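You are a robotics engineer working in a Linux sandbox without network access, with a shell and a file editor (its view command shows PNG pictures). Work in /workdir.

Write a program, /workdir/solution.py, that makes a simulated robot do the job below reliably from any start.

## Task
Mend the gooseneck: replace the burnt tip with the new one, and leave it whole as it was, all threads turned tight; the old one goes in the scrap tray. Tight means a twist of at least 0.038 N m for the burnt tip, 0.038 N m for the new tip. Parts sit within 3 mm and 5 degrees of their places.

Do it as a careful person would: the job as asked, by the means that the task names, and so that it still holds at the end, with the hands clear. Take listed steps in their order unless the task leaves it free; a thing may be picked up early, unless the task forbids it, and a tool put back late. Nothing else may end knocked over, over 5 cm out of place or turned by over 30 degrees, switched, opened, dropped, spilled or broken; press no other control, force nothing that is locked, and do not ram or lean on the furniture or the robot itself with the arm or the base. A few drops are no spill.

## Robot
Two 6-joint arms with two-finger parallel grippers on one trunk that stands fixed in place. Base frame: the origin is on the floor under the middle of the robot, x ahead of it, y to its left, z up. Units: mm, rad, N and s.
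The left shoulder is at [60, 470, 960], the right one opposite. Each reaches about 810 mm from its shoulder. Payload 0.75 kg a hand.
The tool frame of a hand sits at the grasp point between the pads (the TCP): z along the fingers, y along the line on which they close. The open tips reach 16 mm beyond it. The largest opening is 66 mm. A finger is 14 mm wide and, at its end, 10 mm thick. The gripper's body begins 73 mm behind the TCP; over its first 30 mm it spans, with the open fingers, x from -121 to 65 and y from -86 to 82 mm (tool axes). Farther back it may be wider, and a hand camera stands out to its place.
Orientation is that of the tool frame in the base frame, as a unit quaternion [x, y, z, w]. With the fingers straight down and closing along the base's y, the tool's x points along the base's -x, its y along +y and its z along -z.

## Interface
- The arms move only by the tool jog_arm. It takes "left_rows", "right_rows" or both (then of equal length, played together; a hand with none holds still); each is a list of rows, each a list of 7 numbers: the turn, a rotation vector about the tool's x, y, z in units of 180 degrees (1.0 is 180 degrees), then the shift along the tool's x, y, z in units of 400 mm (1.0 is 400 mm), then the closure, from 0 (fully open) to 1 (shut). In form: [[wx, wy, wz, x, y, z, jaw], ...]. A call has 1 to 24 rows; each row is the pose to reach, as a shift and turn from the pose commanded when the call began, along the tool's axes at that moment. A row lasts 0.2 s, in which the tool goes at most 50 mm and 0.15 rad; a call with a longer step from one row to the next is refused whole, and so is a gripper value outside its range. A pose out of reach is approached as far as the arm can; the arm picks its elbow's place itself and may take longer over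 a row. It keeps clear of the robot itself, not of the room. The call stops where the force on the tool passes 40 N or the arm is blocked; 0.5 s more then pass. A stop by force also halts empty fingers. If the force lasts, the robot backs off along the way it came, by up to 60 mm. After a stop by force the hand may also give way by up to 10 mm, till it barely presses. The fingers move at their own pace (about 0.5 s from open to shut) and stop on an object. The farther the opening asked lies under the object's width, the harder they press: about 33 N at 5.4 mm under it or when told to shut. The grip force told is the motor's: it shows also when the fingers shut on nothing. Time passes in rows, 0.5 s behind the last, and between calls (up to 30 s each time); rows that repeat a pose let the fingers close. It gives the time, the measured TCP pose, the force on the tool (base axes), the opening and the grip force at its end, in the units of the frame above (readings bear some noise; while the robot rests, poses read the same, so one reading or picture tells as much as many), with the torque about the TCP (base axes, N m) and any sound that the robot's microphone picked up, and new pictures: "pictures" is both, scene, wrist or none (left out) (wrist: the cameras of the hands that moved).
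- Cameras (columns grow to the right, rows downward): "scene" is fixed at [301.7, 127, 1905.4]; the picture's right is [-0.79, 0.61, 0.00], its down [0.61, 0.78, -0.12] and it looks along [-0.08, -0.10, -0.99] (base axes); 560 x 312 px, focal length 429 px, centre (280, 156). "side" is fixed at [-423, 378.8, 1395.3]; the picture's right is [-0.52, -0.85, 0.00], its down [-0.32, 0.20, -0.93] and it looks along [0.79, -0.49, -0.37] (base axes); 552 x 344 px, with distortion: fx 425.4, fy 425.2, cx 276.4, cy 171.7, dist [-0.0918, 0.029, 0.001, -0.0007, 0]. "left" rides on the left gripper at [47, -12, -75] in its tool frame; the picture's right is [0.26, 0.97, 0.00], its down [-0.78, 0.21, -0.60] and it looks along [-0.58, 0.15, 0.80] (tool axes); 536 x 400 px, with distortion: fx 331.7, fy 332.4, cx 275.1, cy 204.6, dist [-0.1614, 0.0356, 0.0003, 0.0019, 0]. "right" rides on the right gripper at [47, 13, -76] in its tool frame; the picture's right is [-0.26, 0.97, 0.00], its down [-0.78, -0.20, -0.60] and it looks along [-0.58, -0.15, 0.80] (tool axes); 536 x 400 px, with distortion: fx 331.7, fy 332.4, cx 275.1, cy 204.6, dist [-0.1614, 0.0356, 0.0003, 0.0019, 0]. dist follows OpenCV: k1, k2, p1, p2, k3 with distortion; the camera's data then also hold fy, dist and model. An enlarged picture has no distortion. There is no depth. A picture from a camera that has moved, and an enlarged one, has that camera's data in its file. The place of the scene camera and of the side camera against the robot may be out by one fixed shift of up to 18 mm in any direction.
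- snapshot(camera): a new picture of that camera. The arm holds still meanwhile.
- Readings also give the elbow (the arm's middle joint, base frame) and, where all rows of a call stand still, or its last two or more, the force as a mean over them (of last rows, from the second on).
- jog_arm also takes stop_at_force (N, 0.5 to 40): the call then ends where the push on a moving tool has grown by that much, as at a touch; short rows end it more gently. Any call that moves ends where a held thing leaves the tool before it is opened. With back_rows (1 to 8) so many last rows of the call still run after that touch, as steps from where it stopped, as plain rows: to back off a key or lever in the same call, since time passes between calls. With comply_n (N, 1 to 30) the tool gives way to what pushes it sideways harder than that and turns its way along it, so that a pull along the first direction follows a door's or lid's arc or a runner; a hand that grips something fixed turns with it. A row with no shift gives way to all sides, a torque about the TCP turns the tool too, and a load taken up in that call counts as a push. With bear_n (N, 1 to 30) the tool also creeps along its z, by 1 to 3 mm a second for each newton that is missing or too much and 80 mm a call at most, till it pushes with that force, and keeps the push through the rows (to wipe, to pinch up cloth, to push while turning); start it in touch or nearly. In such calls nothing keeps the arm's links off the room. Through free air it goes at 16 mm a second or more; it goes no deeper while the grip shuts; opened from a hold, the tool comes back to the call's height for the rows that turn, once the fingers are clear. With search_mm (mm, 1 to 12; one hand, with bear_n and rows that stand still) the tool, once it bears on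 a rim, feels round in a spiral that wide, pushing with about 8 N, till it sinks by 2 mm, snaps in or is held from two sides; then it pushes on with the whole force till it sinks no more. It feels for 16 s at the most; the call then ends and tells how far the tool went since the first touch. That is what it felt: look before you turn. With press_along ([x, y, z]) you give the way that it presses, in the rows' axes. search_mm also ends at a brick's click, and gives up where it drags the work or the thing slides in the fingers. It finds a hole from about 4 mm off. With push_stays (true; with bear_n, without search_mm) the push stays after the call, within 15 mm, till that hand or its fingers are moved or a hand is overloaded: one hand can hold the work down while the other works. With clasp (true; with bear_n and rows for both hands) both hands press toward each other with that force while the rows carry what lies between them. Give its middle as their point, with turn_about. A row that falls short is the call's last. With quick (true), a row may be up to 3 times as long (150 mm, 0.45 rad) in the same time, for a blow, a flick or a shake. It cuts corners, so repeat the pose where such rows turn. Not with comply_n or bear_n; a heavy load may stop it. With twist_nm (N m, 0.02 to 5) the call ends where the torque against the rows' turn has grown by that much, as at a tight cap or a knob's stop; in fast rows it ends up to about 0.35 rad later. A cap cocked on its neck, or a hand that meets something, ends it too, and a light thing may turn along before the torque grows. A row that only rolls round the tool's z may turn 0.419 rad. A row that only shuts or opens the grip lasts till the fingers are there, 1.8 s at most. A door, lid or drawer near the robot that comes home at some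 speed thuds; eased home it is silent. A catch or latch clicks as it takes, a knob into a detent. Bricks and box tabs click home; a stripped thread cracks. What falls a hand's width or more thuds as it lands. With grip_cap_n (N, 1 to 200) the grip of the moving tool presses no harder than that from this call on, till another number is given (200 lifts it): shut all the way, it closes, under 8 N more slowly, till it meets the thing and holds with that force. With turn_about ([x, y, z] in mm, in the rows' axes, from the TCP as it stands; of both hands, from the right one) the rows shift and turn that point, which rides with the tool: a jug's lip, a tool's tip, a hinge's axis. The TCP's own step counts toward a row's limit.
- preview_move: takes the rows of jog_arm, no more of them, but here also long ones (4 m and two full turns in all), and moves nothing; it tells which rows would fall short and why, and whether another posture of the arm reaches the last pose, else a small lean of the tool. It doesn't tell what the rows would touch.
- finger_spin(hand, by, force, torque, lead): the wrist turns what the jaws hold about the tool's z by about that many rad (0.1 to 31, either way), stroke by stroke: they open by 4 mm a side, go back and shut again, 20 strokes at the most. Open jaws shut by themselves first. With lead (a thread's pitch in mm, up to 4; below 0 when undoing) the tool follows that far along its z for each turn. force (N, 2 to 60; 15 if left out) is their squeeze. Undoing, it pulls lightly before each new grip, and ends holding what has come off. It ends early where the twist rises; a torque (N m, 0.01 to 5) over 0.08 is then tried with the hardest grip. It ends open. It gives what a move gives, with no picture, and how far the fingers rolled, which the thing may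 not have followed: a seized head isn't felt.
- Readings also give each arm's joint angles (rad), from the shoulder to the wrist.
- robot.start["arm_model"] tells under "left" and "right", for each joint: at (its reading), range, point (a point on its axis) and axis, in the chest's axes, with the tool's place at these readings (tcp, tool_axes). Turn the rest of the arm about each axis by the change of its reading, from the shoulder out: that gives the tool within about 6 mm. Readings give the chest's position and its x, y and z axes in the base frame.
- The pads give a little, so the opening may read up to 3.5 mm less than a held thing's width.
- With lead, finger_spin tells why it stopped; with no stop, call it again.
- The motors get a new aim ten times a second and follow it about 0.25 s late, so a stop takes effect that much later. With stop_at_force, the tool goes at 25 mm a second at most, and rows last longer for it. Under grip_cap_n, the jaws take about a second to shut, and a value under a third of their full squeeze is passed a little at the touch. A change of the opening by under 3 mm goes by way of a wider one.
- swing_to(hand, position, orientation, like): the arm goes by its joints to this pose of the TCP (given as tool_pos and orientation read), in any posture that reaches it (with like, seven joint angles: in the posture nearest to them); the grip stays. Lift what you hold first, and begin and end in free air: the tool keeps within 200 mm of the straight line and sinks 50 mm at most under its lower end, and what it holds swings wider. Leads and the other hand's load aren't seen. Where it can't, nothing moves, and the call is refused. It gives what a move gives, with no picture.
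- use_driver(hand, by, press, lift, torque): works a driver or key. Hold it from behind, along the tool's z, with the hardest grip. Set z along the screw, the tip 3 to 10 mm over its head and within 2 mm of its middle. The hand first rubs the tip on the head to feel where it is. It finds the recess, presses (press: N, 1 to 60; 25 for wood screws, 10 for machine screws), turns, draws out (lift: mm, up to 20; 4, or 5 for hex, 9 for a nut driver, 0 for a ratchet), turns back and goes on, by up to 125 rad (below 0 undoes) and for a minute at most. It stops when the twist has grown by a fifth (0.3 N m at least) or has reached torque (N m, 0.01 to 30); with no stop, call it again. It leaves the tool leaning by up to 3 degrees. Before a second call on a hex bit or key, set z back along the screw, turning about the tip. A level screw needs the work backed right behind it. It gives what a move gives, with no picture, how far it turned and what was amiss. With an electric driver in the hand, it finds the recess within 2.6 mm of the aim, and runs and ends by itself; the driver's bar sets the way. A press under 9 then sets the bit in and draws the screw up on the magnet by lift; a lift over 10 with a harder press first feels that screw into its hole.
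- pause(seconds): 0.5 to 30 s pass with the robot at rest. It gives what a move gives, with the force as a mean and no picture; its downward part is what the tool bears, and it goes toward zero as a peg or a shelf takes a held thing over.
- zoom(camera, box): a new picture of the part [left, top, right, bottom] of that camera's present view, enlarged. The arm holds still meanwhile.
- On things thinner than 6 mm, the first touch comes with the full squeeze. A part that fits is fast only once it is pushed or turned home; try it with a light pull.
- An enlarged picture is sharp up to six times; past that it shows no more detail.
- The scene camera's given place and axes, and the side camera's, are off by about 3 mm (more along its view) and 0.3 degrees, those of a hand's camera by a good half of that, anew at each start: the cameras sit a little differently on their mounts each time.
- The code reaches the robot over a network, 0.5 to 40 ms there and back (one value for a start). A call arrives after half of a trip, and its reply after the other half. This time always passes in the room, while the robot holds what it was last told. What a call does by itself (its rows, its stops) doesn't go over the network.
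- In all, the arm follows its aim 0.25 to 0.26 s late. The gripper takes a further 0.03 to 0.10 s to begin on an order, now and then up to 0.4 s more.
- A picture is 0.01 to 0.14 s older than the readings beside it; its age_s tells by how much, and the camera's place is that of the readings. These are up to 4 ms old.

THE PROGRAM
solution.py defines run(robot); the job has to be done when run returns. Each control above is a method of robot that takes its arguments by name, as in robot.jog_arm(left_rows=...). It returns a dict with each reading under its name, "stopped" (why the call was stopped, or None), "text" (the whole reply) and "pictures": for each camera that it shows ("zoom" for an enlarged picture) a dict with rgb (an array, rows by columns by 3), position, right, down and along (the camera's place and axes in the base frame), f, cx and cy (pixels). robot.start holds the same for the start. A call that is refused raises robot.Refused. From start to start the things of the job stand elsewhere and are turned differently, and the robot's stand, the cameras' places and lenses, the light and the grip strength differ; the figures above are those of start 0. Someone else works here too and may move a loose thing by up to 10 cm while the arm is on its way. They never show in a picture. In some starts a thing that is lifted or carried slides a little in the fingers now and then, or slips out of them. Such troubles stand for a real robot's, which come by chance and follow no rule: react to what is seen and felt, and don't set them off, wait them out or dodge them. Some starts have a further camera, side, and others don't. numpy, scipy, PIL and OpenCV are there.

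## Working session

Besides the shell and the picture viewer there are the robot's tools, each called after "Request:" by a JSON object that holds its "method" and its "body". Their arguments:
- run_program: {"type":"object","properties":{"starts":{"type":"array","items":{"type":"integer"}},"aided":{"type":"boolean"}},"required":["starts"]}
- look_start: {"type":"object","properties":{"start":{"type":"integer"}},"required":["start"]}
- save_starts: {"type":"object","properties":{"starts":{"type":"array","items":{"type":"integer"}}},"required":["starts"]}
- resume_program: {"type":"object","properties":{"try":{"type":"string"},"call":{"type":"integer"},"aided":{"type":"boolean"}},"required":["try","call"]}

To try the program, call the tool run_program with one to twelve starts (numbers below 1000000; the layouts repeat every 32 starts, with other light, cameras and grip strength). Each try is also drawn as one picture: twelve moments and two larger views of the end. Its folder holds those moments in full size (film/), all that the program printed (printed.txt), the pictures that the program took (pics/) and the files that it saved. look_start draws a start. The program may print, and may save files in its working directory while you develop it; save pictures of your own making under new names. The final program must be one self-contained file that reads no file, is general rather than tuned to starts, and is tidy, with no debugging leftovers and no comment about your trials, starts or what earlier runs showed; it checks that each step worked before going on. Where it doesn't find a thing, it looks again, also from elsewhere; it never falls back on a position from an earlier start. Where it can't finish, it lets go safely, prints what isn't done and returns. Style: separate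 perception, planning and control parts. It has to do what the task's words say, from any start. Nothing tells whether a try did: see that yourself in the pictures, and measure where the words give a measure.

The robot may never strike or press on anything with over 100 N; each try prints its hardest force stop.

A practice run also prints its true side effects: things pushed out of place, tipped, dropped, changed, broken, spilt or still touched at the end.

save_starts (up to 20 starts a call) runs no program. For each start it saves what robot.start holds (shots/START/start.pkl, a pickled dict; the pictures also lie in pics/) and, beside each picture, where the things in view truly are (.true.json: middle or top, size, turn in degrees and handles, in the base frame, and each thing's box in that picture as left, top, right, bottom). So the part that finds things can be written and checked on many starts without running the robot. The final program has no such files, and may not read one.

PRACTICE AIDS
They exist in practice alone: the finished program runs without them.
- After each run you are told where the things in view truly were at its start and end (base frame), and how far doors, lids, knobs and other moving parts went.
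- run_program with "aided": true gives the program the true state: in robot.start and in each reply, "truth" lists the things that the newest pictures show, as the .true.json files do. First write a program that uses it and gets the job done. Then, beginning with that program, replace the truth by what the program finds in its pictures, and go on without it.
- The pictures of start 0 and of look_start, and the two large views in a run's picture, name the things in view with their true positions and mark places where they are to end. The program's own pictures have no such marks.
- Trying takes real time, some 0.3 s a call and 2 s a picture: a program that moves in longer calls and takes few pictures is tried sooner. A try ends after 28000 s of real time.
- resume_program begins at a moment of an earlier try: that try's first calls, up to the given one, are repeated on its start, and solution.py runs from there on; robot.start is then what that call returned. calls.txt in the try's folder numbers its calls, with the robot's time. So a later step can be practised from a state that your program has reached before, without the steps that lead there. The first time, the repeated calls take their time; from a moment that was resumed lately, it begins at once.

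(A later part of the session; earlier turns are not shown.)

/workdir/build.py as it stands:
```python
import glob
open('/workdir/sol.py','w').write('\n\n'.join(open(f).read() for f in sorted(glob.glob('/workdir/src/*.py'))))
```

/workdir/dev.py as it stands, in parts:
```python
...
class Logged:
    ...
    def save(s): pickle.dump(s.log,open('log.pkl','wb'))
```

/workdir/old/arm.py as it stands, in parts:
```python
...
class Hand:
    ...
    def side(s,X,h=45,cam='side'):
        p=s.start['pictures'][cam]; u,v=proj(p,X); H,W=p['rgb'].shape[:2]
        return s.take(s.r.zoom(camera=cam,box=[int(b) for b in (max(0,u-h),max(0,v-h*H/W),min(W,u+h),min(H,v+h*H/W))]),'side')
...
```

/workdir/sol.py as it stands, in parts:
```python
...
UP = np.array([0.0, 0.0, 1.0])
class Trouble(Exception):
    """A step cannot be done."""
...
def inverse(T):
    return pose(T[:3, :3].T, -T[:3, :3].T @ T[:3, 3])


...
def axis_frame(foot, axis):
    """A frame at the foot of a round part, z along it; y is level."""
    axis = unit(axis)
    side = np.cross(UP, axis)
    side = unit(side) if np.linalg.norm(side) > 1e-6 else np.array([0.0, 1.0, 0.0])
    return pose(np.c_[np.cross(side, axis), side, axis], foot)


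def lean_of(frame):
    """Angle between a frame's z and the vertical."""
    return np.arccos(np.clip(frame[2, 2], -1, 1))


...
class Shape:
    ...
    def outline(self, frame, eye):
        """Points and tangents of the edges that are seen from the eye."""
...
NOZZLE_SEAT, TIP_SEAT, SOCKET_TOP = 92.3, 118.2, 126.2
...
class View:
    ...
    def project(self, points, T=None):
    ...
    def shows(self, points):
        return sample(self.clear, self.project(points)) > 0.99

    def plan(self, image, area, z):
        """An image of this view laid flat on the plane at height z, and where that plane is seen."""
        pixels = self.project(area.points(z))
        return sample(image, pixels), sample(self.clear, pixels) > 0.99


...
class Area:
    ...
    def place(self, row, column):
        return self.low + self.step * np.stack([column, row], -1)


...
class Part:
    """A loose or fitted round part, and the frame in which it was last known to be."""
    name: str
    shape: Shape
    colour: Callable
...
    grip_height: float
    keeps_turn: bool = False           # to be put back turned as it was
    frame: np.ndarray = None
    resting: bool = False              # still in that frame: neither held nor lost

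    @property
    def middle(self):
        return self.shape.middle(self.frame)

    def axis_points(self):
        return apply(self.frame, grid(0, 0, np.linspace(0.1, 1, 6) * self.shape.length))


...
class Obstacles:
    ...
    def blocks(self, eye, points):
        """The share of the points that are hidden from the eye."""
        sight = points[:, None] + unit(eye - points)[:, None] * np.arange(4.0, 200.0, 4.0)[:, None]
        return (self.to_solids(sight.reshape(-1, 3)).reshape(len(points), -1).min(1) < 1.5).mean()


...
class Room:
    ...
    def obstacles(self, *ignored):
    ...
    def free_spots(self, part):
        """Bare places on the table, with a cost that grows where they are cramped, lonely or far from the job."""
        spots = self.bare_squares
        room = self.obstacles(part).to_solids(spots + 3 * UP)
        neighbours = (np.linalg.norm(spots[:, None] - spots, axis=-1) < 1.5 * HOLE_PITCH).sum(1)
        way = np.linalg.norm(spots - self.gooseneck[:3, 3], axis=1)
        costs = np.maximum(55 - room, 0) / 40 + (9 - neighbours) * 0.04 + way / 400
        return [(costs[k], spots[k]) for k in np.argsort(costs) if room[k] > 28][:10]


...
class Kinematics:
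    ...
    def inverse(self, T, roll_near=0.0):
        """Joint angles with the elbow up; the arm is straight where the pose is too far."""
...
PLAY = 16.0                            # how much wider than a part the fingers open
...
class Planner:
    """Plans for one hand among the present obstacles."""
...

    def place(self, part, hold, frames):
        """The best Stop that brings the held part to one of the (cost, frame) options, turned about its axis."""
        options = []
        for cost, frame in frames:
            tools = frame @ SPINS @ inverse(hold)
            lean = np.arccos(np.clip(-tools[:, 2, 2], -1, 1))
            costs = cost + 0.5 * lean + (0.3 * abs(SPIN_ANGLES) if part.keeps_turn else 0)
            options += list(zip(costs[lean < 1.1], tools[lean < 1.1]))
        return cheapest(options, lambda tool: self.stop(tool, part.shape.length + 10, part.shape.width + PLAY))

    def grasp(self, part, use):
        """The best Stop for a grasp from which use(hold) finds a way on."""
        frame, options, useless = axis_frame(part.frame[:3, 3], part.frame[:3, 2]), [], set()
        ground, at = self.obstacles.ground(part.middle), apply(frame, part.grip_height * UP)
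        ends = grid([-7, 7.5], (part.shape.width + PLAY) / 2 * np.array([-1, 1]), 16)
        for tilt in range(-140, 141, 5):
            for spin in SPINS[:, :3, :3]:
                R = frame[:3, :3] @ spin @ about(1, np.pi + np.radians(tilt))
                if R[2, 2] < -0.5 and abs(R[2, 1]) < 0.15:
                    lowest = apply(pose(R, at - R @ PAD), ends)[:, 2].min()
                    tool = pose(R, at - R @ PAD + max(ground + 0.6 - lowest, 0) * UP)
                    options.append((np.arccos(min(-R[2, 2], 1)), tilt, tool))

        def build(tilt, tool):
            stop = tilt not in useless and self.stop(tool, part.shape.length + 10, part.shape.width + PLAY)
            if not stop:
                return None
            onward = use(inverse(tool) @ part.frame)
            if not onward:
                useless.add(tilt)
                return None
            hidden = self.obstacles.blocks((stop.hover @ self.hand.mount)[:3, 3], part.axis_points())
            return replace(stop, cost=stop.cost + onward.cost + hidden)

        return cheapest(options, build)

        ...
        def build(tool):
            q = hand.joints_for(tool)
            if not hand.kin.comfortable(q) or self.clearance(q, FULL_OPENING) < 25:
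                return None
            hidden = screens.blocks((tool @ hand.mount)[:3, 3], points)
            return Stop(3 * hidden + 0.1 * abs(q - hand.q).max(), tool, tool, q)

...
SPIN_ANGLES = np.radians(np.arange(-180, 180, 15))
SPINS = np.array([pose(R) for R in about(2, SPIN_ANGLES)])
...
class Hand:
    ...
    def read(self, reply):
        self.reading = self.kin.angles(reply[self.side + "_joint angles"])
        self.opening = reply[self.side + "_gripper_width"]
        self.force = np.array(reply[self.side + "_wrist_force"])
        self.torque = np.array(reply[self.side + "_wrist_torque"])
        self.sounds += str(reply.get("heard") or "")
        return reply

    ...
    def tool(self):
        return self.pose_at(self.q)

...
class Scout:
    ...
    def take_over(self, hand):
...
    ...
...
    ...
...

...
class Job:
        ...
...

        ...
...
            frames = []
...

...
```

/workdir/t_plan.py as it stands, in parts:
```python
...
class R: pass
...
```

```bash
        """Parks the other hand; a hand's first look settles which hole is which by the gooseneck's plate."""
        if any(abs(other.reading - PARKED).max() > 0.1 for other in self.hands if other is not hand):
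            self.park()
        if hand.located:
            return
        for view in self.sweep(hand, self.room.gooseneck[:3, 3]):
            seen = find_gooseneck(view, self.table, self.room.gooseneck[:3, 3], 80)
            if seen is not None:
                jump = self.table.nearest_hole(self.table.at([0, 0]) + self.room.gooseneck[:3, 3] - seen[:3, 3])
                hand.errors[6:] += jump - self.table.at([0, 0])
                return
        raise Trouble(f"the {hand.side} camera does not make out the table")

    def nearest_hand(self, point):
        return min(self.hands, key=lambda hand: np.linalg.norm((point - hand.shoulder)[:2]) - 150 * hand.located)

    def survey(self, nozzle, burnt_tip, new_tip):
        """Builds the model of the room and gives the hand that is to do the job."""
        overview = self.overview()
        views = chain([overview], *(self.sweep(hand, AHEAD) for hand in self.hands))
        frame = next((T for T in (find_gooseneck(view, self.table, AHEAD, 450) for view in views) if T is not None), None)
        if frame is None:
            raise Trouble("the gooseneck is nowhere to be seen")
        near = frame[:3, 3]
        self.room = room = Room(self.table, frame, find_bare_squares(overview, self.table, near),
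                                find_clutter(overview, self.table, near), [nozzle, burnt_tip, new_tip])
        nozzle.frame, nozzle.resting = room.on_axis(NOZZLE_SEAT), True
        hand = self.nearest_hand(near)
        self.take_over(hand)
        if not self.find_on_neck(hand, nozzle, reach=12):
            raise Trouble("the nozzle is not seen on the gooseneck")
        self.scene_shift = nozzle.frame[:3, 3] - NOZZLE_SEAT * UP - near
        overview.T, room.gooseneck = moved(overview.T, self.scene_shift), moved(frame, self.scene_shift)
        room.clutter = [(moved(T, self.scene_shift), size) for T, size in room.clutter]
        nozzle.frame = room.on_axis(NOZZLE_SEAT)
        burnt_tip.frame, burnt_tip.resting = room.on_axis(TIP_SEAT), True
        self.find_tray(overview)
        self.find(new_tip, overview)
        return hand

    def searching_views(self, near, overview=None):
        """The overview, then views from the hands all round a place."""
        yield overview or self.overview()
        hand, eyes = self.nearest_hand(near), []
        self.take_over(hand)
        for _ in range(3):
            if self.go_and_look(hand, near[None] + 25 * UP, eyes):
                yield hand.last_view
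        for hand in sorted(self.hands, key=lambda other: other is not hand):
            self.take_over(hand)
            yield from self.sweep(hand, self.room.gooseneck[:3, 3])

    def find_tray(self, overview=None):
        near = self.room.gooseneck[:3, 3]
        for view in self.searching_views(near, overview):
            self.room.tray = find_tray(view, self.table, near, 500)
            if self.room.tray is not None:
                return
        raise Trouble("the scrap tray is nowhere to be seen")

    def check_tray(self, view):
        """Follows the tray if this view shows it somewhere else. Tells whether it shows it."""
        seen = None if self.room.tray is None else find_tray(view, self.table, self.room.tray[:3, 3], 130)
        if seen is not None and np.linalg.norm(seen[:3, 3] - self.room.tray[:3, 3]) > 14:
            self.room.tray = seen
        return seen is not None

    def go_and_look(self, hand, points, eyes, *ignored):
        """Looks at points from another side than the eyes before. Tells whether the view can be used."""
        joints = Planner(hand, self.room).view(points, eyes, self.room.obstacles(*ignored))
        if joints is None:
            return False
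        self.travel(hand, joints)
        eyes.append(hand.look().eye)
        return hand.last_view.aligned

    def close_views(self, hand, part, points):
        """Pairs of enlarged views of the points where a part may be."""
        eyes, views = [], []
        for _ in range(4):
            if self.go_and_look(hand, points, eyes, part):
                views.append(hand.enlarge(points.mean(0), 0.55 * part.shape.length + 12))
                if len(views) > 1:
                    yield views[-2:]

    def find_on_neck(self, hand, part, reach=3):
        """Measures a part that sits on the gooseneck, at any depth. Tells whether it is there."""
        seat = self.room.on_axis(part.seat)
        points = apply(seat, grid(0, 0, np.linspace(0.5, 1.2, 4) * part.shape.length))
        shifts = grid(spread(reach, 1.5), spread(reach, 1.5), np.arange(-3, 0.4 * part.shape.length, 1.5))
        for views in islice(self.close_views(hand, part, points), 2):
            finder = RoundFinder(views, part.shape, part.colour)
            frame, share = finder.fit(finder.search([seat], shifts, 0.7)[0][1], np.eye(3), [3, 3, 3, 0.03, 0.03, 0.01])
            if share > 0.45:
                part.frame, part.resting = frame, True
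                return True
        return False

    def find(self, part, overview=None):
        """Searches for a part whose place is not known."""
        room, refuted = self.room, []
        if part.resting:
            return
        near = room.gooseneck[:3, 3] if part.frame is None else np.r_[part.middle[:2], self.table.z]
        if part.frame is not None and room.on_neck(part) and self.find_on_neck(self.nearest_hand(near), part):
            return

        def possible(point):
            others = [other.middle for other in room.parts if other.resting] + refuted
            return room.on_table(point) and all(np.linalg.norm((point - other)[:2]) > 10 for other in others)

        for view in self.searching_views(near, overview):
            finder = RoundFinder([view], part.shape, part.colour)
            for middle in finder.candidates(self.table, near, 400, possible)[:2]:
                if possible(middle) and self.measure(part, middle):
                    return
                refuted.append(middle)
        raise Trouble(f"the {part.name} is nowhere to be seen")

    def measure(self, part, middle):
        """Measures a part that may rest near a point. Tells whether it is there."""
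        hand = self.nearest_hand(middle)
        self.take_over(hand)
        points = np.r_[middle[:2], self.table.z + 13] + part.shape.length / 4 * np.r_[np.eye(3), -np.eye(2, 3)]
        points = points[self.room.obstacles(part).distance(points) > 3]
        for views in islice(self.close_views(hand, part, points), 2) if len(points) else ():
            self.check_tray(hand.last_view)
            frame = RoundFinder(views, part.shape, part.colour).measure(middle, self.table)
            if frame is not None:
                part.frame, part.resting = self.room.bedded(part, frame), True
                return True
        return False

    def confirm(self, hand, part):
        """Measures a part again from the hand that hovers over it. Tells whether it is still there."""
        hand.look()
        finder = RoundFinder([hand.enlarge(part.middle, 0.55 * part.shape.length + 6)], part.shape, part.colour)
        standing = lean_of(part.frame) < 0.5
        frames = [part.frame @ swivel for swivel in ([np.eye(4)] if standing else finder.swivels(part.frame, UP, 0.2))]
        frame = finder.search(frames, grid(spread(7, 1), spread(7, 1)), 0.5)[0][1]
        frame, share = finder.fit(frame, np.eye(3), [3, 3, 0.15, 0.005, 0.005, 0.1])
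        part.resting = share > 0.4
        if part.resting:
            part.frame = frame
        return part.resting

    def check_hold(self, hand):
        """Corrects the tool's pose by the table and measures how the held part sits in the fingers."""
        hand.look()
        part, tool = hand.held, hand.tool
        view = hand.enlarge(part.shape.middle(tool @ hand.hold), 0.5 * part.shape.length + 4, [np.sign(hand.mount[1, 3])])
        finder = RoundFinder([view], part.shape, part.colour)
        frame, shifts = tool @ hand.hold, grid(spread(5, 1), 0, spread(9, 1)) @ tool[:3, :3].T
        frames = [frame @ swivel for swivel in finder.swivels(frame, tool[:3, 1], 0.35)]
        fits = [finder.fit(start, tool[:3, :3], [3, 0.2, 3, 0.01, 0.1, 0.01])
                for start in [frame] + [found for _, found in finder.search(frames, shifts, 0.5)[:2]]]
        frame, share = max(fits, key=lambda fit: fit[1])
        if share > 0.4:
            hand.hold = inverse(tool) @ frame
E
cat > src/p_job.py <<'E'
# ======================================================================================================
# Control: handling loose parts
# ======================================================================================================

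class Handler:
    """Picks parts up, changes the grasp by way of the table where it must, and puts them down."""

    def __init__(self, scout):
        self.scout, self.room = scout, scout.room

    def standing(self, part):
        return [(cost, pose(self.room.gooseneck[:3, :3], spot)) for cost, spot in self.room.free_spots(part)]

    def lying(self, part, worker):
        """Frames with the nose toward the worker's shoulder, from where the part can be stood up."""
        frames = []
        for cost, spot in self.room.free_spots(part)[:4]:
            for angle in np.arctan2(*(worker.shoulder - spot)[1::-1]) + np.array([0, -0.4, 0.4]):
                foot = spot + (part.shape.width / 2 + 0.5) * UP - part.shape.length / 2 * level(angle)
                frames.append((cost, axis_frame(foot, level(angle))))
        return frames

    def pick(self, hand, part, stop):
        """Shuts the fingers on a resting part."""
        hold = inverse(stop.tool) @ part.frame
        self.scout.take_over(hand)
        hand.grip(part.shape.width + PLAY)
        self.scout.travel(hand, stop.joints)
        planned = part.frame
        if not self.scout.confirm(hand, part) or np.linalg.norm(part.middle - part.shape.middle(planned)) > 5:
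            raise Mishap(f"the {part.name} has been moved")
        tool = part.frame @ inverse(hold)
        hand.settle(moved(tool, stop.hover[:3, 3] - stop.tool[:3, 3]), sideways=3.0, height=10.0)
        hand.slide(moved(tool, 7 * UP), pace=12.0)
        hand.look()
        hand.settle(tool)
        self.shut_on(hand, part)

    def shut_on(self, hand, part):
        hand.grip(0)
        part.resting = False
        if abs(hand.opening + 1.2 - part.shape.width) > 2.6:
            raise Mishap(f"the fingers missed the {part.name}")
        hand.held, hand.hold = part, centred(inverse(hand.tool) @ part.frame)

    def lift(self, hand):
        hand.slide(moved(hand.tool, (hand.held.shape.length + 10) * UP), pace=8.0)

    def fetch(self, worker, part, use):
        """Ends with the part in the worker's fingers, held so that use(hand, hold) finds a way on."""
        def stand(hand, hold):
            return Planner(hand, self.room, part).place(part, hold, self.standing(part))

        def lay(hand, hold):
            return Planner(hand, self.room, part).place(part, hold, self.lying(part, worker))

        helper = next(hand for hand in self.scout.hands if hand is not worker)
        for _ in range(8):
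            hand = next((hand for hand in (worker, helper) if hand.held is part), None)
            if hand is worker and use(worker, worker.hold):
                return
            if hand:
                self.put(hand, stand if stand(hand, hand.hold) else lay)
            self.scout.find(part)
            for hand, goal in ((worker, use), (worker, stand), (helper, stand), (worker, lay), (helper, lay)):
                stop = Planner(hand, self.room, part).grasp(part, partial(goal, hand))
                if stop and not hand.located:
                    self.scout.take_over(hand)
                    stop = Planner(hand, self.room, part).grasp(part, partial(goal, hand))
                if stop:
                    self.pick(hand, part, stop)
                    self.lift(hand)
                    break
            else:
                raise Trouble(f"the {part.name} lies where it cannot be grasped")
        raise Trouble(f"the {part.name} cannot be brought into a fitting grasp")

    def hover(self, hand, use):
        """Carries the held part over its next place, measures the hold there, and gives the frame it is to take."""
        for _ in range(3):
            stop = use(hand, hand.hold)
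            if not stop:
                break
            frame, tray = stop.tool @ hand.hold, self.room.tray
            self.scout.travel(hand, stop.joints)
            self.scout.check_hold(hand)
            self.scout.check_tray(hand.last_view)
            change = inverse(stop.tool) @ frame @ inverse(hand.hold)
            if self.room.tray is tray and np.linalg.norm(change[:3, 3]) < 4 and np.linalg.norm(turn_of(change[:3, :3])) < 0.1:
                return frame
        raise Mishap(f"the {hand.held.name} has shifted in the fingers")

    def put(self, hand, use):
        """Sets the held part down gently and draws the hand up."""
        part, frame = hand.held, self.hover(hand, use)
        hand.slide(moved(frame, 7 * UP) @ inverse(hand.hold), pace=12.0)
        self.scout.check_hold(hand)
        tool = frame @ inverse(hand.hold)
        hand.settle(moved(tool, 3 * UP), sideways=1.5, height=1.5)
        for depth in (0.5, 1.5, 2.5):
            hand.slide(moved(tool, -depth * UP), pace=2.0)
            if hand.tool[2, 3] < tool[2, 3] + 0.3:
                break
        hand.release(part.shape.width + PLAY)
        part.frame = self.room.bedded(part, part.frame)
        hand.slide(moved(hand.tool, (part.shape.length + 10) * UP), pace=10.0)


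def centred(hold):
    """A part's frame in the tool frame once the flat pads have squared it up."""
    axis = unit(hold[:3, 2] * [1, 0, 1])
    return pose(turn(np.cross(hold[:3, 2], axis)) @ hold[:3, :3], hold[:3, 3] * [1, 0, 1])


# ======================================================================================================
# Control: the job
# ======================================================================================================

class Job:
    def __init__(self, robot):
        self.robot = robot
        self.scout = Scout(robot)
        self.nozzle = Part("nozzle", NOZZLE, steel, NOZZLE_SEAT, grip_height=30.0, keeps_turn=True)
        self.burnt_tip = Part("burnt tip", TIP, soot, TIP_SEAT, grip_height=21.0)
        self.new_tip = Part("new tip", TIP, copper, TIP_SEAT, grip_height=21.0)
        self.hand = self.room = self.handler = None

    def survey(self):
        self.hand = self.scout.survey(self.nozzle, self.burnt_tip, self.new_tip)
        self.room, self.handler = self.scout.room, Handler(self.scout)

    # ---- the nozzle

    def take_nozzle_off(self):
        hand, nozzle = self.hand, self.nozzle

        def stand(hand, hold):
            return Planner(hand, self.room, nozzle).place(nozzle, hold, self.handler.standing(nozzle))

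        if not hand.held:
            self.scout.find(nozzle)
            if not self.room.on_neck(nozzle):
                return
            stop = Planner(hand, self.room, nozzle, self.burnt_tip).grasp(nozzle, partial(stand, hand))
            if not stop:
                raise Trouble("the nozzle is out of reach")
            self.handler.pick(hand, nozzle, stop)
            start = hand.tool
            hand.slide(moved(start, 28 * UP), pace=4.0)
            self.scout.check_hold(hand)
            if (hand.tool @ hand.hold)[2, 3] < self.room.on_axis(NOZZLE_SEAT + 8)[2, 3]:
                raise Mishap("the nozzle did not come off")
            hand.slide(moved(self.room.on_axis(NOZZLE_SEAT + NOZZLE.length + 10), 0) @ inverse(hand.hold), pace=8.0)
        self.handler.put(hand, stand)

    def put_nozzle_on(self):
        hand, nozzle, seat = self.hand, self.nozzle, self.room.on_axis(NOZZLE_SEAT)

        def use(hand, hold):
            return hold[2, 2] < -0.8 and Planner(hand, self.room, nozzle, self.new_tip).place(nozzle, hold, [(0.0, seat)])

        if not hand.held:
            self.scout.find(nozzle)
        if hand.held or not self.room.on_neck(nozzle):
            self.handler.fetch(hand, nozzle, use)
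            self.lower_nozzle(self.handler.hover(hand, use))
        if "click" not in hand.sounds:
            self.press_nozzle()
        if not self.scout.find_on_neck(hand, nozzle):
            nozzle.resting = False
            raise Mishap("the nozzle is not seen on the gooseneck")
        if nozzle.frame[2, 3] - seat[2, 3] > 0.7:
            hand.sounds = ""
            raise Mishap("the nozzle is not home")

    def lower_nozzle(self, seat):
        """Threads the held nozzle over tip and diffuser, pushes it on and lets go."""
        hand = self.hand

        def at(height):
            return moved(seat, height * UP) @ inverse(hand.hold)

        hand.settle(at(70), sideways=1.0, height=3.0)
        hand.slide(at(42), pace=6.0)
        for _ in range(3):
            self.scout.check_hold(hand)
            hand.settle(at(39), sideways=0.5, height=2.0)
            hand.slide(at(20), pace=4.0)
            if hand.tool[2, 3] < at(27)[2, 3]:
                break
            hand.slide(at(42), pace=6.0)
        else:
            raise Mishap("the nozzle catches on the diffuser")
        self.scout.check_hold(hand)
        hand.settle(at(20), sideways=0.5, height=3.0, tries=3)
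        self.push(at(0), 16.0)
        hand.release(NOZZLE.width + PLAY)
        hand.slide(moved(hand.tool, 60 * UP), pace=10.0)

    def push(self, tool, force):
        """Aims ever farther below a tool pose, until a click is heard or the push reaches the force."""
        hand = self.hand
        hand.sounds = ""
        for depth in range(0, 36, 5):
            hand.slide(moved(tool, -depth * UP), pace=4.0, rest=False)
            if "click" in hand.sounds or hand.force[2] > force:
                break
        hand.follow([hand.q])

    def press_nozzle(self):
        """Presses on the nozzle's top with the shut fingers."""
        hand = self.hand
        stop = Planner(hand, self.room).on_axis(self.nozzle.frame[2, 3] - self.room.gooseneck[2, 3] + NOZZLE.length + 16, 8)
        self.scout.travel(hand, stop.joints)
        hand.grip(0)
        hand.look()
        hand.settle(moved(stop.tool, 6 * UP), sideways=1.0, height=2.0)
        self.push(stop.tool, 26.0)
        hand.slide(stop.hover, pace=10.0)

    # ---- the tips

    def screwing_stop(self, rolled):
        """The Stop from which the fingers take the seated tip, with the wrist at one end of its roll."""
        return Planner(self.hand, self.room).on_axis(TIP_SEAT + self.new_tip.grip_height + PAD[2] + 1.5, 4.5, rolled)

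    def take_fitted_tip(self, tip, rolled):
        """Comes down on a tip in the socket and shuts the fingers on it."""
        hand, stop = self.hand, self.screwing_stop(rolled)
        hand.grip(TIP.width + PLAY)
        self.scout.travel(hand, stop.joints)
        hand.look()
        hand.settle(stop.hover, sideways=3.0, height=10.0)
        hand.slide(moved(stop.tool, 6 * UP), pace=10.0)
        hand.look()
        hand.settle(stop.tool)
        self.handler.shut_on(hand, tip)

    def regrip(self, tip, rolled):
        """Lets go of the fitted tip, rolls back and takes it again."""
        hand = self.hand
        hand.release(TIP.width + 9)
        tip.frame = self.room.on_axis(tip.frame[2, 3] - self.room.gooseneck[2, 3])
        hand.roll(rolled)
        hand.look()
        hand.settle(self.screwing_stop(rolled).tool, sideways=0.8, height=1.6, tries=4)
        self.handler.shut_on(hand, tip)

    def is_free(self):
        """Pulls lightly on the held tip. If it stays in the thread, the pull is taken off again."""
        hand, start = self.hand, self.hand.tool
        hand.slide(moved(start, 7 * UP), pace=3.0, rest=False)
        if hand.tool[2, 3] - start[2, 3] > 3.0:
            return True
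        hand.follow([hand.q])
        return False

    def unscrew_burnt_tip(self):
        hand, tip = self.hand, self.burnt_tip
        if hand.held:
            return
        self.scout.find(tip)
        if not self.room.on_neck(tip):
            return
        self.take_fitted_tip(tip, ROLL)
        for _ in range(9):
            hand.roll(-ROLL)
            if self.is_free():
                hand.slide(self.screwing_stop(-ROLL).hover, pace=8.0)
                self.scout.check_hold(hand)
                return
            self.regrip(tip, ROLL)
        raise Mishap("the burnt tip does not come loose")

    def scrap_burnt_tip(self):
        hand, tip, room = self.hand, self.burnt_tip, self.room

        def use(hand, hold):
            frames = []
            for lean, azimuth, _ in grid([0.45, 0.8, 1.15, np.pi / 2], np.radians(range(0, 360, 30)), 0):
                foot = room.tray[:3, 3] + (TRAY_FLOOR + 4 + 6 * lean) * UP - 13 * level(azimuth)
                frames.append((0.0, axis_frame(foot, np.cos(lean) * UP + np.sin(lean) * level(azimuth))))
            return Planner(hand, room, tip).place(tip, hold, frames)

        if not hand.held:
            self.scout.find(tip)
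            if room.on_neck(tip):
                self.unscrew_burnt_tip()
            elif room.in_tray(tip):
                return
        self.handler.fetch(hand, tip, use)
        frame = self.handler.hover(hand, use)
        if not self.scout.check_tray(hand.last_view):
            self.scout.find_tray()
            frame = self.handler.hover(hand, use)
        hand.slide(frame @ inverse(hand.hold), pace=10.0)
        hand.release(TIP.width + PLAY)
        hand.slide(moved(hand.tool, 46 * UP), pace=12.0)
        tip.resting = False
        if not (self.scout.measure(tip, room.tray[:3, 3] + 9 * UP) and room.in_tray(tip)):
            raise Mishap("the burnt tip is not seen in the tray")

    def screw_new_tip_in(self):
        hand, tip = self.hand, self.new_tip

        def use(hand, hold):
            straight = hold[2, 2] < -np.cos(0.07) and abs(tip.shape.middle(hold)[0]) < 2.0 and 21 < hold[2, 3] < 36
            return straight and self.screwing_stop(-ROLL)

        if not hand.held:
            self.scout.find(tip)
        if not hand.held and self.room.on_neck(tip):
            self.take_fitted_tip(tip, -ROLL)
        else:
            self.handler.fetch(hand, tip, use)
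            self.scout.travel(hand, self.screwing_stop(-ROLL).joints)
            self.scout.check_hold(hand)
            if not use(hand, hand.hold):
                raise Mishap("the new tip sits crooked in the fingers")
            self.start_thread()
            self.regrip(tip, -ROLL)
        self.tighten()
        hand.release(TIP.width + PLAY)
        hand.slide(self.screwing_stop(hand.reading[5]).hover, pace=10.0)
        if not self.scout.find_on_neck(hand, tip):
            tip.resting = False
            raise Mishap("the new tip is not seen in the gooseneck")
        if tip.frame[2, 3] > self.room.on_axis(TIP_SEAT + 0.7)[2, 3]:
            raise Mishap("the new tip is not home")

    def start_thread(self):
        """Sets the held tip into the socket and turns it until it no longer comes out."""
        hand, rotation = self.hand, self.screwing_stop(-ROLL).tool[:3, :3]

        def at(height):
            return pose(rotation, self.room.on_axis(SOCKET_TOP + height)[:3, 3] - rotation @ hand.hold[:3, 3])

        for _ in range(4):
            hand.slide(at(6), pace=8.0)
            self.scout.check_hold(hand)
            hand.settle(at(2.5), sideways=0.5, height=1.5)
            hand.slide(at(-7), pace=2.5, rest=False)
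            if hand.tool[2, 3] < at(-1.8)[2, 3]:
                hand.roll(ROLL)
                if not self.is_free():
                    return
                hand.slide(moved(hand.tool, 4 * UP))
                hand.roll(-ROLL)
        raise Mishap("the new tip's thread does not take")

    def tighten(self):
        """Turns the held tip, stroke by stroke, until the wrist is held back by the seat."""
        hand = self.hand
        for _ in range(8):
            lags = [hand.roll(angle) for angle in np.linspace(-ROLL, ROLL, 10)[1:]]
            if sum(lag > 0.018 for lag in lags) >= 2:
                return
            self.regrip(self.new_tip, -ROLL)
        raise Mishap("the new tip does not come tight")

    # ---- running the steps

    def recover(self):
        """After a mishap: notes a lost part, frees the hands and brings them into free air."""
        for hand in self.scout.hands:
            if abs(hand.reading - PARKED).max() < 0.1:
                continue
            hand.wait(1.5)
            part = hand.held
            if part:
                part.frame = hand.tool @ hand.hold
                if hand.opening < part.shape.width / 2 or (self.room.on_neck(part) and part.frame[2, 3] < self.room.on_axis(SOCKET_TOP - 1)[2, 3]):
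                    hand.release(part.shape.width + PLAY)
                    part.resting = False
            elif hand.closure == 1:
                hand.grip(hand.opening + PLAY)
            hand.slide(Planner(hand, self.room).way_up(), pace=10.0)
            if hand.adrift:
                hand.swing(hand.aim)

    def attempt(self, step):
        for _ in range(6):
            try:
                return step()
            except (Mishap, self.robot.Refused) as mishap:
                print(f"  {mishap}")
                self.recover()
        raise Trouble("it went wrong again and again")

    def mend(self):
        steps = [("finding the parts", self.survey), ("taking the nozzle off", self.take_nozzle_off),
                 ("unscrewing the burnt tip", self.unscrew_burnt_tip), ("scrapping the burnt tip", self.scrap_burnt_tip),
                 ("screwing the new tip in", self.screw_new_tip_in), ("putting the nozzle on", self.put_nozzle_on)]
        for done, (name, step) in enumerate(steps):
            try:
                self.attempt(step)
            except Trouble as trouble:
                print(f"Stopped, since {trouble}. Not done: " + ", ".join(name for name, _ in steps[done:]) + ".")
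                return
        self.scout.park()
        print("The gooseneck is mended.")


def run(robot):
    Job(robot).mend()
E
python3 - <<'E'
import re
s=open('src/j_room.py').read()
s=s.replace('''    colour: Callable
''','''    colour: Callable
    seat: float                        # height of its foot when fitted
''')
s=s.replace('''    def in_tray(self, part):''','''    def on_table(self, point):
        """Near bare parts of the table, and not inside the clutter or the gooseneck's clamp."""
        near = np.linalg.norm((self.bare_squares - point)[:, :2], axis=1).min(initial=np.inf) < 3 * HOLE_PITCH
        return near and self.obstacles(*self.parts).to_solids(np.r_[point[:2], self.table.z + 30][None])[0] > 0

    def bedded(self, part, frame):
        """A measured frame made to agree with what the part stands or lies on."""
        if lean_of(frame) < 0.08:
            frame = pose(turn(np.cross(frame[:3, 2], UP)) @ frame[:3, :3], frame[:3, 3])
        gap = part.shape.surface(frame, 2.0)[:, 2].min() - self.obstacles(*self.parts).ground(part.shape.middle(frame))
        return moved(frame, -gap * UP) if abs(gap) < 2.5 else frame

    def in_tray(self, part):''')
s=s.replace("np.argmax(self.distance(line) <= 0), 2]","np.argmax(self.distance(line) <= 0.1), 2]")
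open('src/j_room.py','w').write(s)
s=open('src/l_plan.py').read()
i=s.index('    def screwing('); j=s.index('    def view(')
s=s[:i]+'''    def upright(self, position, most_lean):
        """A tool pose pointing down, leaning outward no more than the reach needs; None beyond most_lean degrees."""
        outward = about(2, np.arctan2(*(position - self.hand.shoulder)[1::-1]))
        tools = (pose(outward @ about(1, np.pi - np.radians(lean)), position) for lean in np.arange(0, most_lean, 0.5))
        return next((T for T in tools if self.hand.kin.bend(self.hand.joints_for(T)) > 0.33), None)

    def on_axis(self, height, most_lean, rolled=0.0):
        """A Stop with the tool at a height on the gooseneck's axis and the wrist rolled by an angle."""
        position, roll = self.room.on_axis(height)[:3, 3], pose(about(2, rolled + self.hand.errors[5]))
        above, hover = self.upright(position + 12 * UP, most_lean), self.upright(position + 42 * UP, 20)
        if above is None or hover is None:
            raise Trouble("the gooseneck is out of reach")
        return Stop(0.0, moved(above, -12 * UP) @ roll, hover @ roll, self.hand.joints_for(hover @ roll, rolled))

    def way_up(self):
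        """A tool pose straight above the present one that is clear of everything, as far as the arm reaches."""
        hand = self.hand
        load = hand.held and hand.held.shape.surface(hand.hold, step=8.0)
        for rise in range(0, 110, 10):
            tool = moved(hand.tool, rise * UP)
            q = hand.joints_for(tool, hand.q[5])
            if self.clearance(q, hand.opening, load) > 15 or hand.kin.bend(q) < 0.15:
                break
        return tool

'''+s[j:]
s=s.replace("def view(self, points, others=()):","def view(self, points, others, screens):").replace("hidden = self.obstacles.blocks((tool @ hand.mount)","hidden = screens.blocks((tool @ hand.mount)")
s=s.replace("    return cheapest(options, build)\n\n    def upright","    return cheapest(options, build)\n\n    def upright")
open('src/l_plan.py','w').write(s)
s=open('src/e_things.py').read()
s=s.replace('''        frames = [frame @ self.swivel(0, angle) for _, frame in rough[:4] for angle in (-0.087, 0, 0.087)]
''','''        frames = [frame @ swivel for _, frame in rough[:4] for swivel in self.swivels(frame, UP, 0.09)]
''')
i=s.index('    def swivel('); j=s.index('    def fit(')
s=s[:i]+'''    def swivels(self, frame, axis, reach):
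        """Turns of the part about an axis through its middle, in its own frame."""
        middle = pose(position=self.shape.length / 2 * UP)
        return [middle @ pose(turn(angle * axis @ frame[:3, :3])) @ inverse(middle) for angle in spread(reach, 0.087)]

'''+s[j:]
open('src/e_things.py','w').write(s)
s=open('src/a_geometry.py').read()
s=s.replace("from functools import lru_cache\n","from functools import lru_cache, partial\nfrom itertools import chain, islice\n")
open('src/a_geometry.py','w').write(s)
s=open('src/c_table.py').read()
s=s.replace("def find_table(view, ahead, rough_z):","def find_table(view, ahead):").replace("rough_z","ahead[2]").replace("np.arange(-30, 31, 5.0)","np.arange(-45, 46, 5.0)")
open('src/c_table.py','w').write(s)
E
python3 build.py; python3 -c "import sol"
cat > t_plan.py <<'E'
from t_data import *
import sys,time
class R: pass
def setup(i):
    r=R(); r.start=pickle.load(open(f'shots/{i}/start.pkl','rb')); t=truth(i); tb=Table(850.,np.zeros(2),0.)
    sc=Scout.__new__(Scout); sc.hands=[]
    for s in('left','right'):
        h=Hand.__new__(Hand); h.side=s; h.kin=Kinematics(r.start,s); h.errors=np.zeros(9); h.reading=PARKED; h.opening=66; h.located=True; h.held=None
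        h.mount=inverse(h.kin.forward(h.kin.angles(r.start[s+'_joint angles'])))@View(r.start['pictures'][s]).T; sc.hands.append(h)
    G=pose(position=np.r_[t['push-on nozzle']['centre'][:2],850]); j=Job.__new__(Job)
    j.nozzle=Part("nozzle",NOZZLE,steel,NOZZLE_SEAT,30.,True,moved(G,92*UP),True); j.burnt_tip=Part("b",TIP,soot,TIP_SEAT,21.,False,moved(G,118*UP),True)
    c=np.array(t['new tip']['centre']); ax={6:level(0.3),11:level(0),22:level(.14),17:unit([0,-1,.13])}.get(i,UP)
    if i==6: ax=level(float(os.environ.get('A6',0)))
    j.new_tip=Part("n",TIP,copper,TIP_SEAT,21.,False,axis_frame(c-18.15*ax,ax),True)
    sq=grid(np.arange(275,520,50),np.arange(G[1,3]-125,400,50),850)
    room=Room(tb,G,sq,[(pose(about(2,.09),G[:3,3]+[210,50,0]),np.array([30,266.]))],[j.nozzle,j.burnt_tip,j.new_tip])
    if 'scrap tray' in t: room.tray=pose(about(2,np.radians(t['scrap tray']['yaw'])),np.r_[t['scrap tray']['centre'][:2],850])
    room.bare_squares=sq[room.obstacles().to_solids(sq+2*UP)>22]
    j.new_tip.frame=room.bedded(j.new_tip,j.new_tip.frame)
    sc.room=j.room=room; j.scout=sc; j.hand=sc.nearest_hand(G[:3,3]); j.handler=Handler(sc); return j
def desc(s): return 'NONE' if not s else 'c%.1f l%.0f r%.1f'%(s.cost,180-np.degrees(lean_of(s.tool)),s.joints[5])
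if __name__=='__main__':
  for i in map(int,sys.argv[1:]) if sys.argv[1:] else range(32):
    j=setup(i); h=j.hand; room=j.room; N=j.nozzle; T=j.new_tip; t0=time.time(); o=[i,h.side[0]]
    st=lambda h,p:(lambda hold:Planner(h,room,p).place(p,hold,j.handler.standing(p)))
    g=Planner(h,room,N,j.burnt_tip).grasp(N,st(h,N)); hold=inverse(g.tool)@N.frame; p=st(h,N)(hold); N.frame=p.tool@hold
    o+=['noz',desc(g),'spot',(N.frame[:2,3]-room.gooseneck[:2,3]).astype(int),'screw l%.1f'%(180-np.degrees(lean_of(j.screwing_stop(0).tool)))]
    room.parts=[N,T]; hp=[x for x in j.scout.hands if x is not h][0]
    use=lambda hold: hold[2,2]<-np.cos(.07) and j.screwing_stop(0)
    la=lambda h2:(lambda hold:Planner(h2,room,T).place(T,hold,j.handler.lying(T,h)))
    for nm,hh,goal in (('use',h,use),('stand',h,st(h,T)),('hstand',hp,st(hp,T)),('lay',h,la(h)),('hlay',hp,la(hp))):
        g=Planner(hh,room,T).grasp(T,goal)
        if g: o+=['tip',nm,desc(g),'->',desc(goal(inverse(g.tool)@T.frame))]; break
    else: o+=['TIP FAILS']
    print(*o,'%.1fs'%(time.time()-t0),flush=True)
E
python3 t_plan.py
```

```text
0 l noz c1.5 l20 r-0.3 spot [125  75] screw l3.0 tip use c0.0 l0 r-0.1 -> c0.0 l3 r0.0 7.4s
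1 r noz c0.8 l0 r0.2 spot [ 75 -75] screw l0.0 tip use c0.0 l0 r-0.0 -> c0.0 l0 r0.0 6.7s
2 r noz c1.1 l5 r0.2 spot [ 75 -75] screw l0.0 tip use c0.0 l0 r-0.3 -> c0.0 l0 r0.0 6.1s
3 r noz c1.1 l5 r0.0 spot [ 75 -75] screw l0.0 tip use c0.0 l0 r0.2 -> c0.0 l0 r0.0 6.1s
4 r noz c0.8 l0 r0.1 spot [ 75 -75] screw l0.0 tip stand c1.2 l25 r0.1 -> c0.7 l25 r-0.1 9.9s
5 r noz c1.1 l0 r0.1 spot [  75 -125] screw l0.0 tip use c0.0 l0 r-0.1 -> c0.0 l0 r0.0 11.8s
6 r noz c1.3 l0 r0.0 spot [75 75] screw l0.0 tip lay c0.8 l0 r1.1 -> c0.8 l0 r-2.7 22.3s
7 r noz c0.8 l0 r0.2 spot [ 75 -75] screw l0.0 tip use c0.0 l0 r-0.1 -> c0.0 l0 r0.0 7.6s
8 l noz c1.5 l15 r-0.1 spot [-75 175] screw l0.0 tip use c0.3 l0 r0.3 -> c0.0 l0 r0.0 12.1s
9 l noz c1.1 l0 r-0.1 spot [-25 175] screw l0.0 tip use c0.0 l0 r-1.1 -> c0.0 l0 r0.0 19.6s
10 r noz c0.9 l0 r0.1 spot [ 75 -75] screw l0.0 tip stand c1.5 l25 r0.8 -> c0.7 l25 r0.1 13.3s
11 r noz c0.8 l0 r0.1 spot [ 75 -75] screw l0.0 tip lay c0.8 l0 r-2.2 -> c0.4 l0 r0.0 6.2s
12 l noz c1.1 l0 r-0.1 spot [ 75 175] screw l0.0 tip use c0.0 l0 r-0.1 -> c0.0 l0 r0.0 14.8s
13 r noz c0.9 l0 r0.1 spot [ 75 -75] screw l0.0 tip use c0.0 l0 r-0.1 -> c0.0 l0 r0.0 4.8s
14 r noz c0.8 l0 r0.2 spot [ 75 -75] screw l0.0 tip use c0.0 l0 r-0.1 -> c0.0 l0 r0.0 6.7s
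15 r noz c1.1 l0 r0.1 spot [125 -25] screw l0.0 tip use c0.0 l0 r-0.1 -> c0.0 l0 r0.0 12.6s
16 r noz c1.5 l15 r-0.2 spot [-125  -75] screw l0.0 tip use c0.2 l0 r-0.1 -> c0.0 l0 r0.0 6.6s
17 r noz c0.8 l0 r0.0 spot [ 75 -75] screw l0.0 tip stand c1.8 l38 r1.4 -> c1.0 l45 r-1.8 7.7s
18 r noz c0.8 l0 r0.1 spot [ 75 -75] screw l0.0 tip use c0.0 l0 r0.1 -> c0.0 l0 r0.0 6.0s
19 r noz c0.9 l0 r0.2 spot [ 75 -75] screw l0.0 tip use c0.0 l0 r0.1 -> c0.0 l0 r0.0 8.2s
20 r noz c0.9 l0 r0.1 spot [ 75 -75] screw l0.0 tip use c0.0 l0 r0.2 -> c0.0 l0 r0.0 7.5s
21 r noz c0.9 l0 r0.2 spot [ 75 -75] screw l0.0 tip stand c1.1 l20 r0.0 -> c0.7 l20 r0.1 12.5s
22 r noz c0.9 l0 r0.1 spot [ 75 -75] screw l0.0 tip lay c1.4 l25 r-2.5 -> c0.7 l25 r0.0 6.3s
23 r noz c0.9 l0 r0.1 spot [ 75 -75] screw l0.0 tip use c0.0 l0 r0.0 -> c0.0 l0 r0.0 7.8s
24 r noz c0.8 l0 r0.1 spot [ 75 -75] screw l0.0 tip use c0.0 l0 r-0.6 -> c0.0 l0 r0.0 6.5s
25 r noz c1.1 l5 r0.2 spot [ 75 -75] screw l0.0 tip hstand c0.6 l0 r0.6 -> c0.6 l0 r-0.1 18.5s
26 r noz c0.8 l0 r0.1 spot [ 75 -75] screw l0.0 tip use c0.0 l0 r-0.0 -> c0.0 l0 r0.0 6.5s
27 r noz c0.9 l0 r0.1 spot [ 75 -75] screw l0.0 tip use c0.0 l0 r0.6 -> c0.0 l0 r0.0 9.3s
28 r noz c1.0 l0 r0.1 spot [  75 -125] screw l0.0 tip use c0.0 l0 r0.1 -> c0.0 l0 r0.0 11.8s
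29 l noz c1.5 l20 r-0.3 spot [125  75] screw l2.5 tip stand c2.4 l45 r1.2 -> c1.1 l45 r2.2 7.5s
30 r noz c1.0 l0 r0.2 spot [ 75 -75] screw l0.0 tip stand c0.9 l10 r1.8 -> c0.6 l10 r0.0 19.2s
31 r noz c1.1 l5 r0.2 spot [ 75 -75] screw l0.0 tip stand c0.9 l15 r1.0 -> c0.6 l15 r-0.0 15.0s
```

```bash
cd /workdir; python3 - <<'E'
s=open('src/l_plan.py').read()
s=s.replace('''    def place(self, part, hold, frames):
        """The best Stop that brings the held part to one of the (cost, frame) options, turned about its axis."""''','''    def place(self, part, hold, frames, keep_turn=False):
        """The best Stop that brings the held part to one of the (cost, frame) options, turned about its axis."""''')
s=s.replace("(0.3 * abs(SPIN_ANGLES) if part.keeps_turn else 0)","keep_turn * abs(SPIN_ANGLES)")
s=s.replace("def grasp(self, part, use):","def grasp(self, part, use, keep_turn=False):")
s=s.replace("frame, options, useless = axis_frame(part.frame[:3, 3], part.frame[:3, 2]), [], set()","frame, options, onward = part.frame if lean_of(part.frame) < 0.1 else axis_frame(part.frame[:3, 3], part.frame[:3, 2]), [], {}")
s=s.replace("for spin in SPINS[:, :3, :3]:","for k, spin in enumerate(SPINS[:, :3, :3]):").replace("options.append((np.arccos(min(-R[2, 2], 1)), tilt, tool))","options.append((np.arccos(min(-R[2, 2], 1)), (tilt, k * keep_turn), tool))")
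i=s.index("        def build(tilt, tool):"); j=s.index("            hidden = self.obstacles.blocks((stop.hover")
s=s[:i]+'''        def build(kind, tool):
            stop = onward.get(kind, True) and self.stop(tool, part.shape.length + 10, part.shape.width + PLAY)
            if stop and kind not in onward:
                onward[kind] = use(inverse(tool) @ part.frame)
            if not stop or not onward[kind]:
                return None
'''+s[j:]
s=s.replace("stop.cost + onward.cost + hidden","stop.cost + onward[kind].cost + hidden")
open('src/l_plan.py','w').write(s)
s=open('src/j_room.py').read()
s=s.replace("    keeps_turn: bool = False           # to be put back turned as it was\n","")
s=s.replace("return [(costs[k], spots[k]) for k in np.argsort(costs) if room[k] > 28][:10]","return [(costs[k] - costs.min(), spots[k]) for k in np.argsort(costs) if room[k] > 28][:10]")
open('src/j_room.py','w').write(s)
s=open('src/p_job.py').read()
s=s.replace(", keeps_turn=True","").replace("place(nozzle, hold, [(0.0, seat)])","place(nozzle, hold, [(0.0, seat)], True)").replace("self.handler.fetch(hand, nozzle, use)","self.handler.fetch(hand, nozzle, use, keep_turn=True)")
s=s.replace("def fetch(self, worker, part, use):","def fetch(self, worker, part, use, keep_turn=False):")
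i=s.index("            for hand, goal in ((worker, use)"); j=s.index('        raise Trouble(f"the {part.name} cannot be brought')
s=s[:i]+'''            hand, stop = plan()
            if not hand.located:
                self.scout.take_over(hand)
                hand, stop = plan()
            self.pick(hand, part, stop)
            self.lift(hand)
'''+s[j:]
s=s.replace('''        helper = next(hand for hand in self.scout.hands if hand is not worker)
''','''        def plan():
            for goal, hands in ((use, [worker]), (stand, [worker, helper]), (lay, [worker, helper])):
                stops = [(hand, Planner(hand, self.room, part).grasp(part, partial(goal, hand), keep_turn and goal is use))
                         for hand in hands]
                if any(stop for _, stop in stops):
                    return min(((hand, stop) for hand, stop in stops if stop),
                               key=lambda option: option[1].cost + 0.5 * (option[0] is helper))
            raise Trouble(f"the {part.name} lies where it cannot be grasped")

        helper = next(hand for hand in self.scout.hands if hand is not worker)
''')
open('src/p_job.py','w').write(s)
s=open('t_plan.py').read()
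s=s.replace("30.,True,","30.,").replace("21.,False,","21.,")
open('t_plan.py','w').write(s)
E
python3 build.py; python3 t_plan.py 0 5 9 17 25
cat > devrun.py <<'E'
import sys; sys.path.insert(0,'/workdir')
import sol,pickle,time,traceback,io,cv2
from sol import *
from dev import Logged
np.set_printoptions(precision=1,suppress=True,linewidth=220)
OUT=[]; S={}
def say(*a): OUT.append('%3d %5.1f '%(len(S['robot'].log)-1,S.get('clock',0))+' '.join(map(str,a)))
def fr(F): return 'None' if F is None else '%s ax%s'%(F[:3,3]-S.get('G',0),F[:3,2]*57.3)
def wrap(cls,name,after=None,before=None):
    f=getattr(cls,name)
    def g(self,*a,**k):
        b=before(self,*a,**k) if before else None
        r=f(self,*a,**k)
        if after: after(self,r,b,*a,**k)
        return r
    setattr(cls,name,g)
def rd(h,r,b,reply):
    S['clock']=reply['clock']
    if reply.get('heard') or reply.get('stopped'): say('!!',reply.get('heard'),reply.get('stopped'))
wrap(Hand,'read',rd)
def lk(h,v,b):
    d=h.tool[:3,3]-b[:3,3]
    if not v.aligned or np.linalg.norm(d)>0.7: say('look',h.side[0],v.aligned,getattr(v,'quality',(0,0))[:2],d,'z%.0f'%(h.tool[2,3]-h.table.z))
wrap(Hand,'look',lk,lambda h:h.tool)
wrap(Hand,'settle',lambda h,r,b,goal,**k:say('settle',len(S['robot'].log)-b,r,'F',h.force) if len(S['robot'].log)>b else None,lambda h,*a,**k:len(S['robot'].log))
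LAG=[]
def rl(h,r,b,a):
    LAG.append('%d/%.2f'%(r*1e3,h.torque[2]))
    if abs(a)>2.8: say('roll',' '.join(LAG),'at',h.tool[:3,3]-S['G'],'F',h.force); LAG.clear()
wrap(Hand,'roll',rl)
wrap(Hand,'release',lambda h,r,b,o:say('release',b and fr(b.frame),'F',h.force),lambda h,o:h.held)
wrap(Handler,'shut_on',lambda s,r,b,h,p:say('shut',p.name,h.opening,'hold',h.hold[:3,3],h.hold[:3,2]*57.3))
wrap(Handler,'pick',None,lambda s,h,p,st:say('pick',h.side,p.name,fr(p.frame),'lean %.0f cost %.1f'%(180-57.3*lean_of(st.tool),st.cost),st.joints))
FIT=[]
def ft(f,r,b,*a):
    FIT.append((r[1],f.views,f.shape,r[0]))
wrap(RoundFinder,'fit',ft)
def shot(tag):
    if not FIT: return 0
    q,vs,shape,F=max(FIT,key=lambda x:x[0]); FIT.clear()
    for k,v in enumerate(vs):
        im=v.rgb[...,::-1].astype(np.uint8).copy(); P=shape.outline(F,v.eye)[0]
        for p in v.project(P[v.shows(P)]): cv2.circle(im,(int(p[0]*16),int(p[1]*16)),12,(0,255,0),-1,cv2.LINE_AA,4)
        cv2.imwrite('f%03d_%s%d.jpg'%(len(S['robot'].log)-1,tag,k),im)
    return round(float(q),2)
wrap(Scout,'check_hold',lambda s,r,b,h:say('hold q',shot('hold'),h.hold[:3,3],h.hold[:3,2]*57.3,'foot',(h.tool@h.hold)[:3,3]-S['G']))
wrap(Scout,'confirm',lambda s,r,b,h,p:say('confirm',r,shot('conf'),p.frame[:3,3]-b[:3,3]),lambda s,h,p:p.frame)
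wrap(Scout,'measure',lambda s,r,b,p,m:say('measure',p.name,m-S['G'],r,shot('meas'),r and fr(p.frame)))
def nk(s,r,b,h,p,**k):
    if 'G' not in S: S['G']=p.frame[:3,3]-NOZZLE_SEAT*UP; say('G',S['G'],'scene',s.room.gooseneck[:3,3],'table',s.table.z)
    say('neck',p.name,r,shot('neck'),fr(p.frame))
wrap(Scout,'find_on_neck',nk)
wrap(Scout,'check_tray',lambda s,r,b,v:say('TRAY MOVED',fr(s.room.tray)) if s.room.tray is not b else None,lambda s,v:s.room.tray)
wrap(Scout,'find_tray',lambda s,r,b,*a:say('tray',fr(s.room.tray),'squares',len(s.room.bare_squares),'clutter',len(s.room.clutter)))
wrap(Job,'is_free',lambda j,r,b:say('free',r,'%.1f'%(j.hand.tool[2,3]-b)),lambda j:j.hand.tool[2,3])
wrap(Job,'push',lambda j,r,b,t,f:say('push',j.hand.tool[:3,3]-t[:3,3],j.hand.force,j.hand.sounds))
wrap(Job,'attempt',None,lambda j,st:say('==',st.__name__,'real %.0f'%(time.time()-S['t0'])))
def pr(*a): say('PRINT',*a); print(*a)
sol.print=pr
def run(robot):
    S.clear(); OUT.clear(); S['robot']=robot=Logged(robot); S['t0']=time.time()
    try: sol.run(robot)
    except BaseException: OUT.append(traceback.format_exc()); print(traceback.format_exc()[-700:])
    say('real %.0f cpu %.0f'%(time.time()-S['t0'],time.process_time()))
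    robot.save(); open('trace.txt','w').write('\n'.join(OUT)+'\n')
E
echo "import sys; sys.path.insert(0,'/workdir')
from devrun import run" > solution.py
```

```text
0 l noz c1.2 l20 r0.0 spot [124  75] screw l3.0 tip use c0.0 l0 r-0.1 -> c0.0 l3 r0.0 2.5s
5 r noz c0.6 l0 r0.1 spot [  75 -125] screw l0.0 tip use c0.0 l0 r-0.1 -> c0.0 l0 r0.0 1.7s
9 l noz c0.6 l0 r-0.1 spot [ 25 175] screw l0.0 tip use c0.0 l0 r-1.1 -> c0.0 l0 r0.0 2.6s
17 r noz c0.5 l0 r0.0 spot [ 75 -75] screw l0.0 tip stand c1.3 l38 r1.4 -> c0.6 l45 r-1.8 3.0s
25 r noz c0.7 l5 r-0.1 spot [ 75 -75] screw l0.0 tip hstand c0.1 l0 r0.6 -> c0.1 l0 r-0.1 2.8s
```

Request:
{"method": "run_program", "body": {"starts": [5], "aided": true}}

```text
start 5: the program ran to its end; ended at 633 s after 453 calls; force stops 0; side effects: none; picture: runs/019_start5/film.png
truly, at the start (base frame, mm): new tip middle [439.0, -168.0, 868.0], turned -96.0 degrees; push-on nozzle middle [350.0, -100.0, 975.0], turned -90.0 degrees; burnt tip middle [350.0, -100.0, 986.0], turned -90.0 degrees; scrap top [416.0, 105.0, 854.0], turned -99.0 degrees; scrap tray middle [416.0, 105.0, 862.0], turned -99.0 degrees; wire brush middle [560.0, -50.0, 870.0], turned -85.0 degrees; steel test strip middle [575.0, 200.0, 853.0], turned -95.0 degrees
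truly, at the end (base frame, mm): new tip middle [350.0, -100.0, 986.0], turned 74.0 degrees; push-on nozzle middle [350.0, -100.0, 975.0], turned -89.0 degrees; burnt tip middle [421.0, 114.0, 859.0], turned -36.0 degrees; scrap top [417.0, 105.0, 854.0], turned -99.0 degrees; wire brush middle [560.0, -50.0, 870.0], turned -85.0 degrees; scrap tray middle [417.0, 105.0, 862.0], turned -99.0 degrees; steel test strip middle [580.0, 360.0, 853.0], turned -87.0 degrees; steel test strip middle [575.0, 200.0, 853.0], turned -95.0 degrees
truly, parts that move: torch trigger slides from 0 (shut) to 3 (open) mm: -0 at the start, -0 to -0 on the way, -0 at the end
  the nozzle is not seen on the gooseneck
  the nozzle is not seen on the gooseneck
  the nozzle is not seen on the gooseneck
  the nozzle is not seen on the gooseneck
  the nozzle is not seen on the gooseneck
  the nozzle is not seen on the gooseneck
Stopped, since it went wrong again and again. Not done: putting the nozzle on.
```

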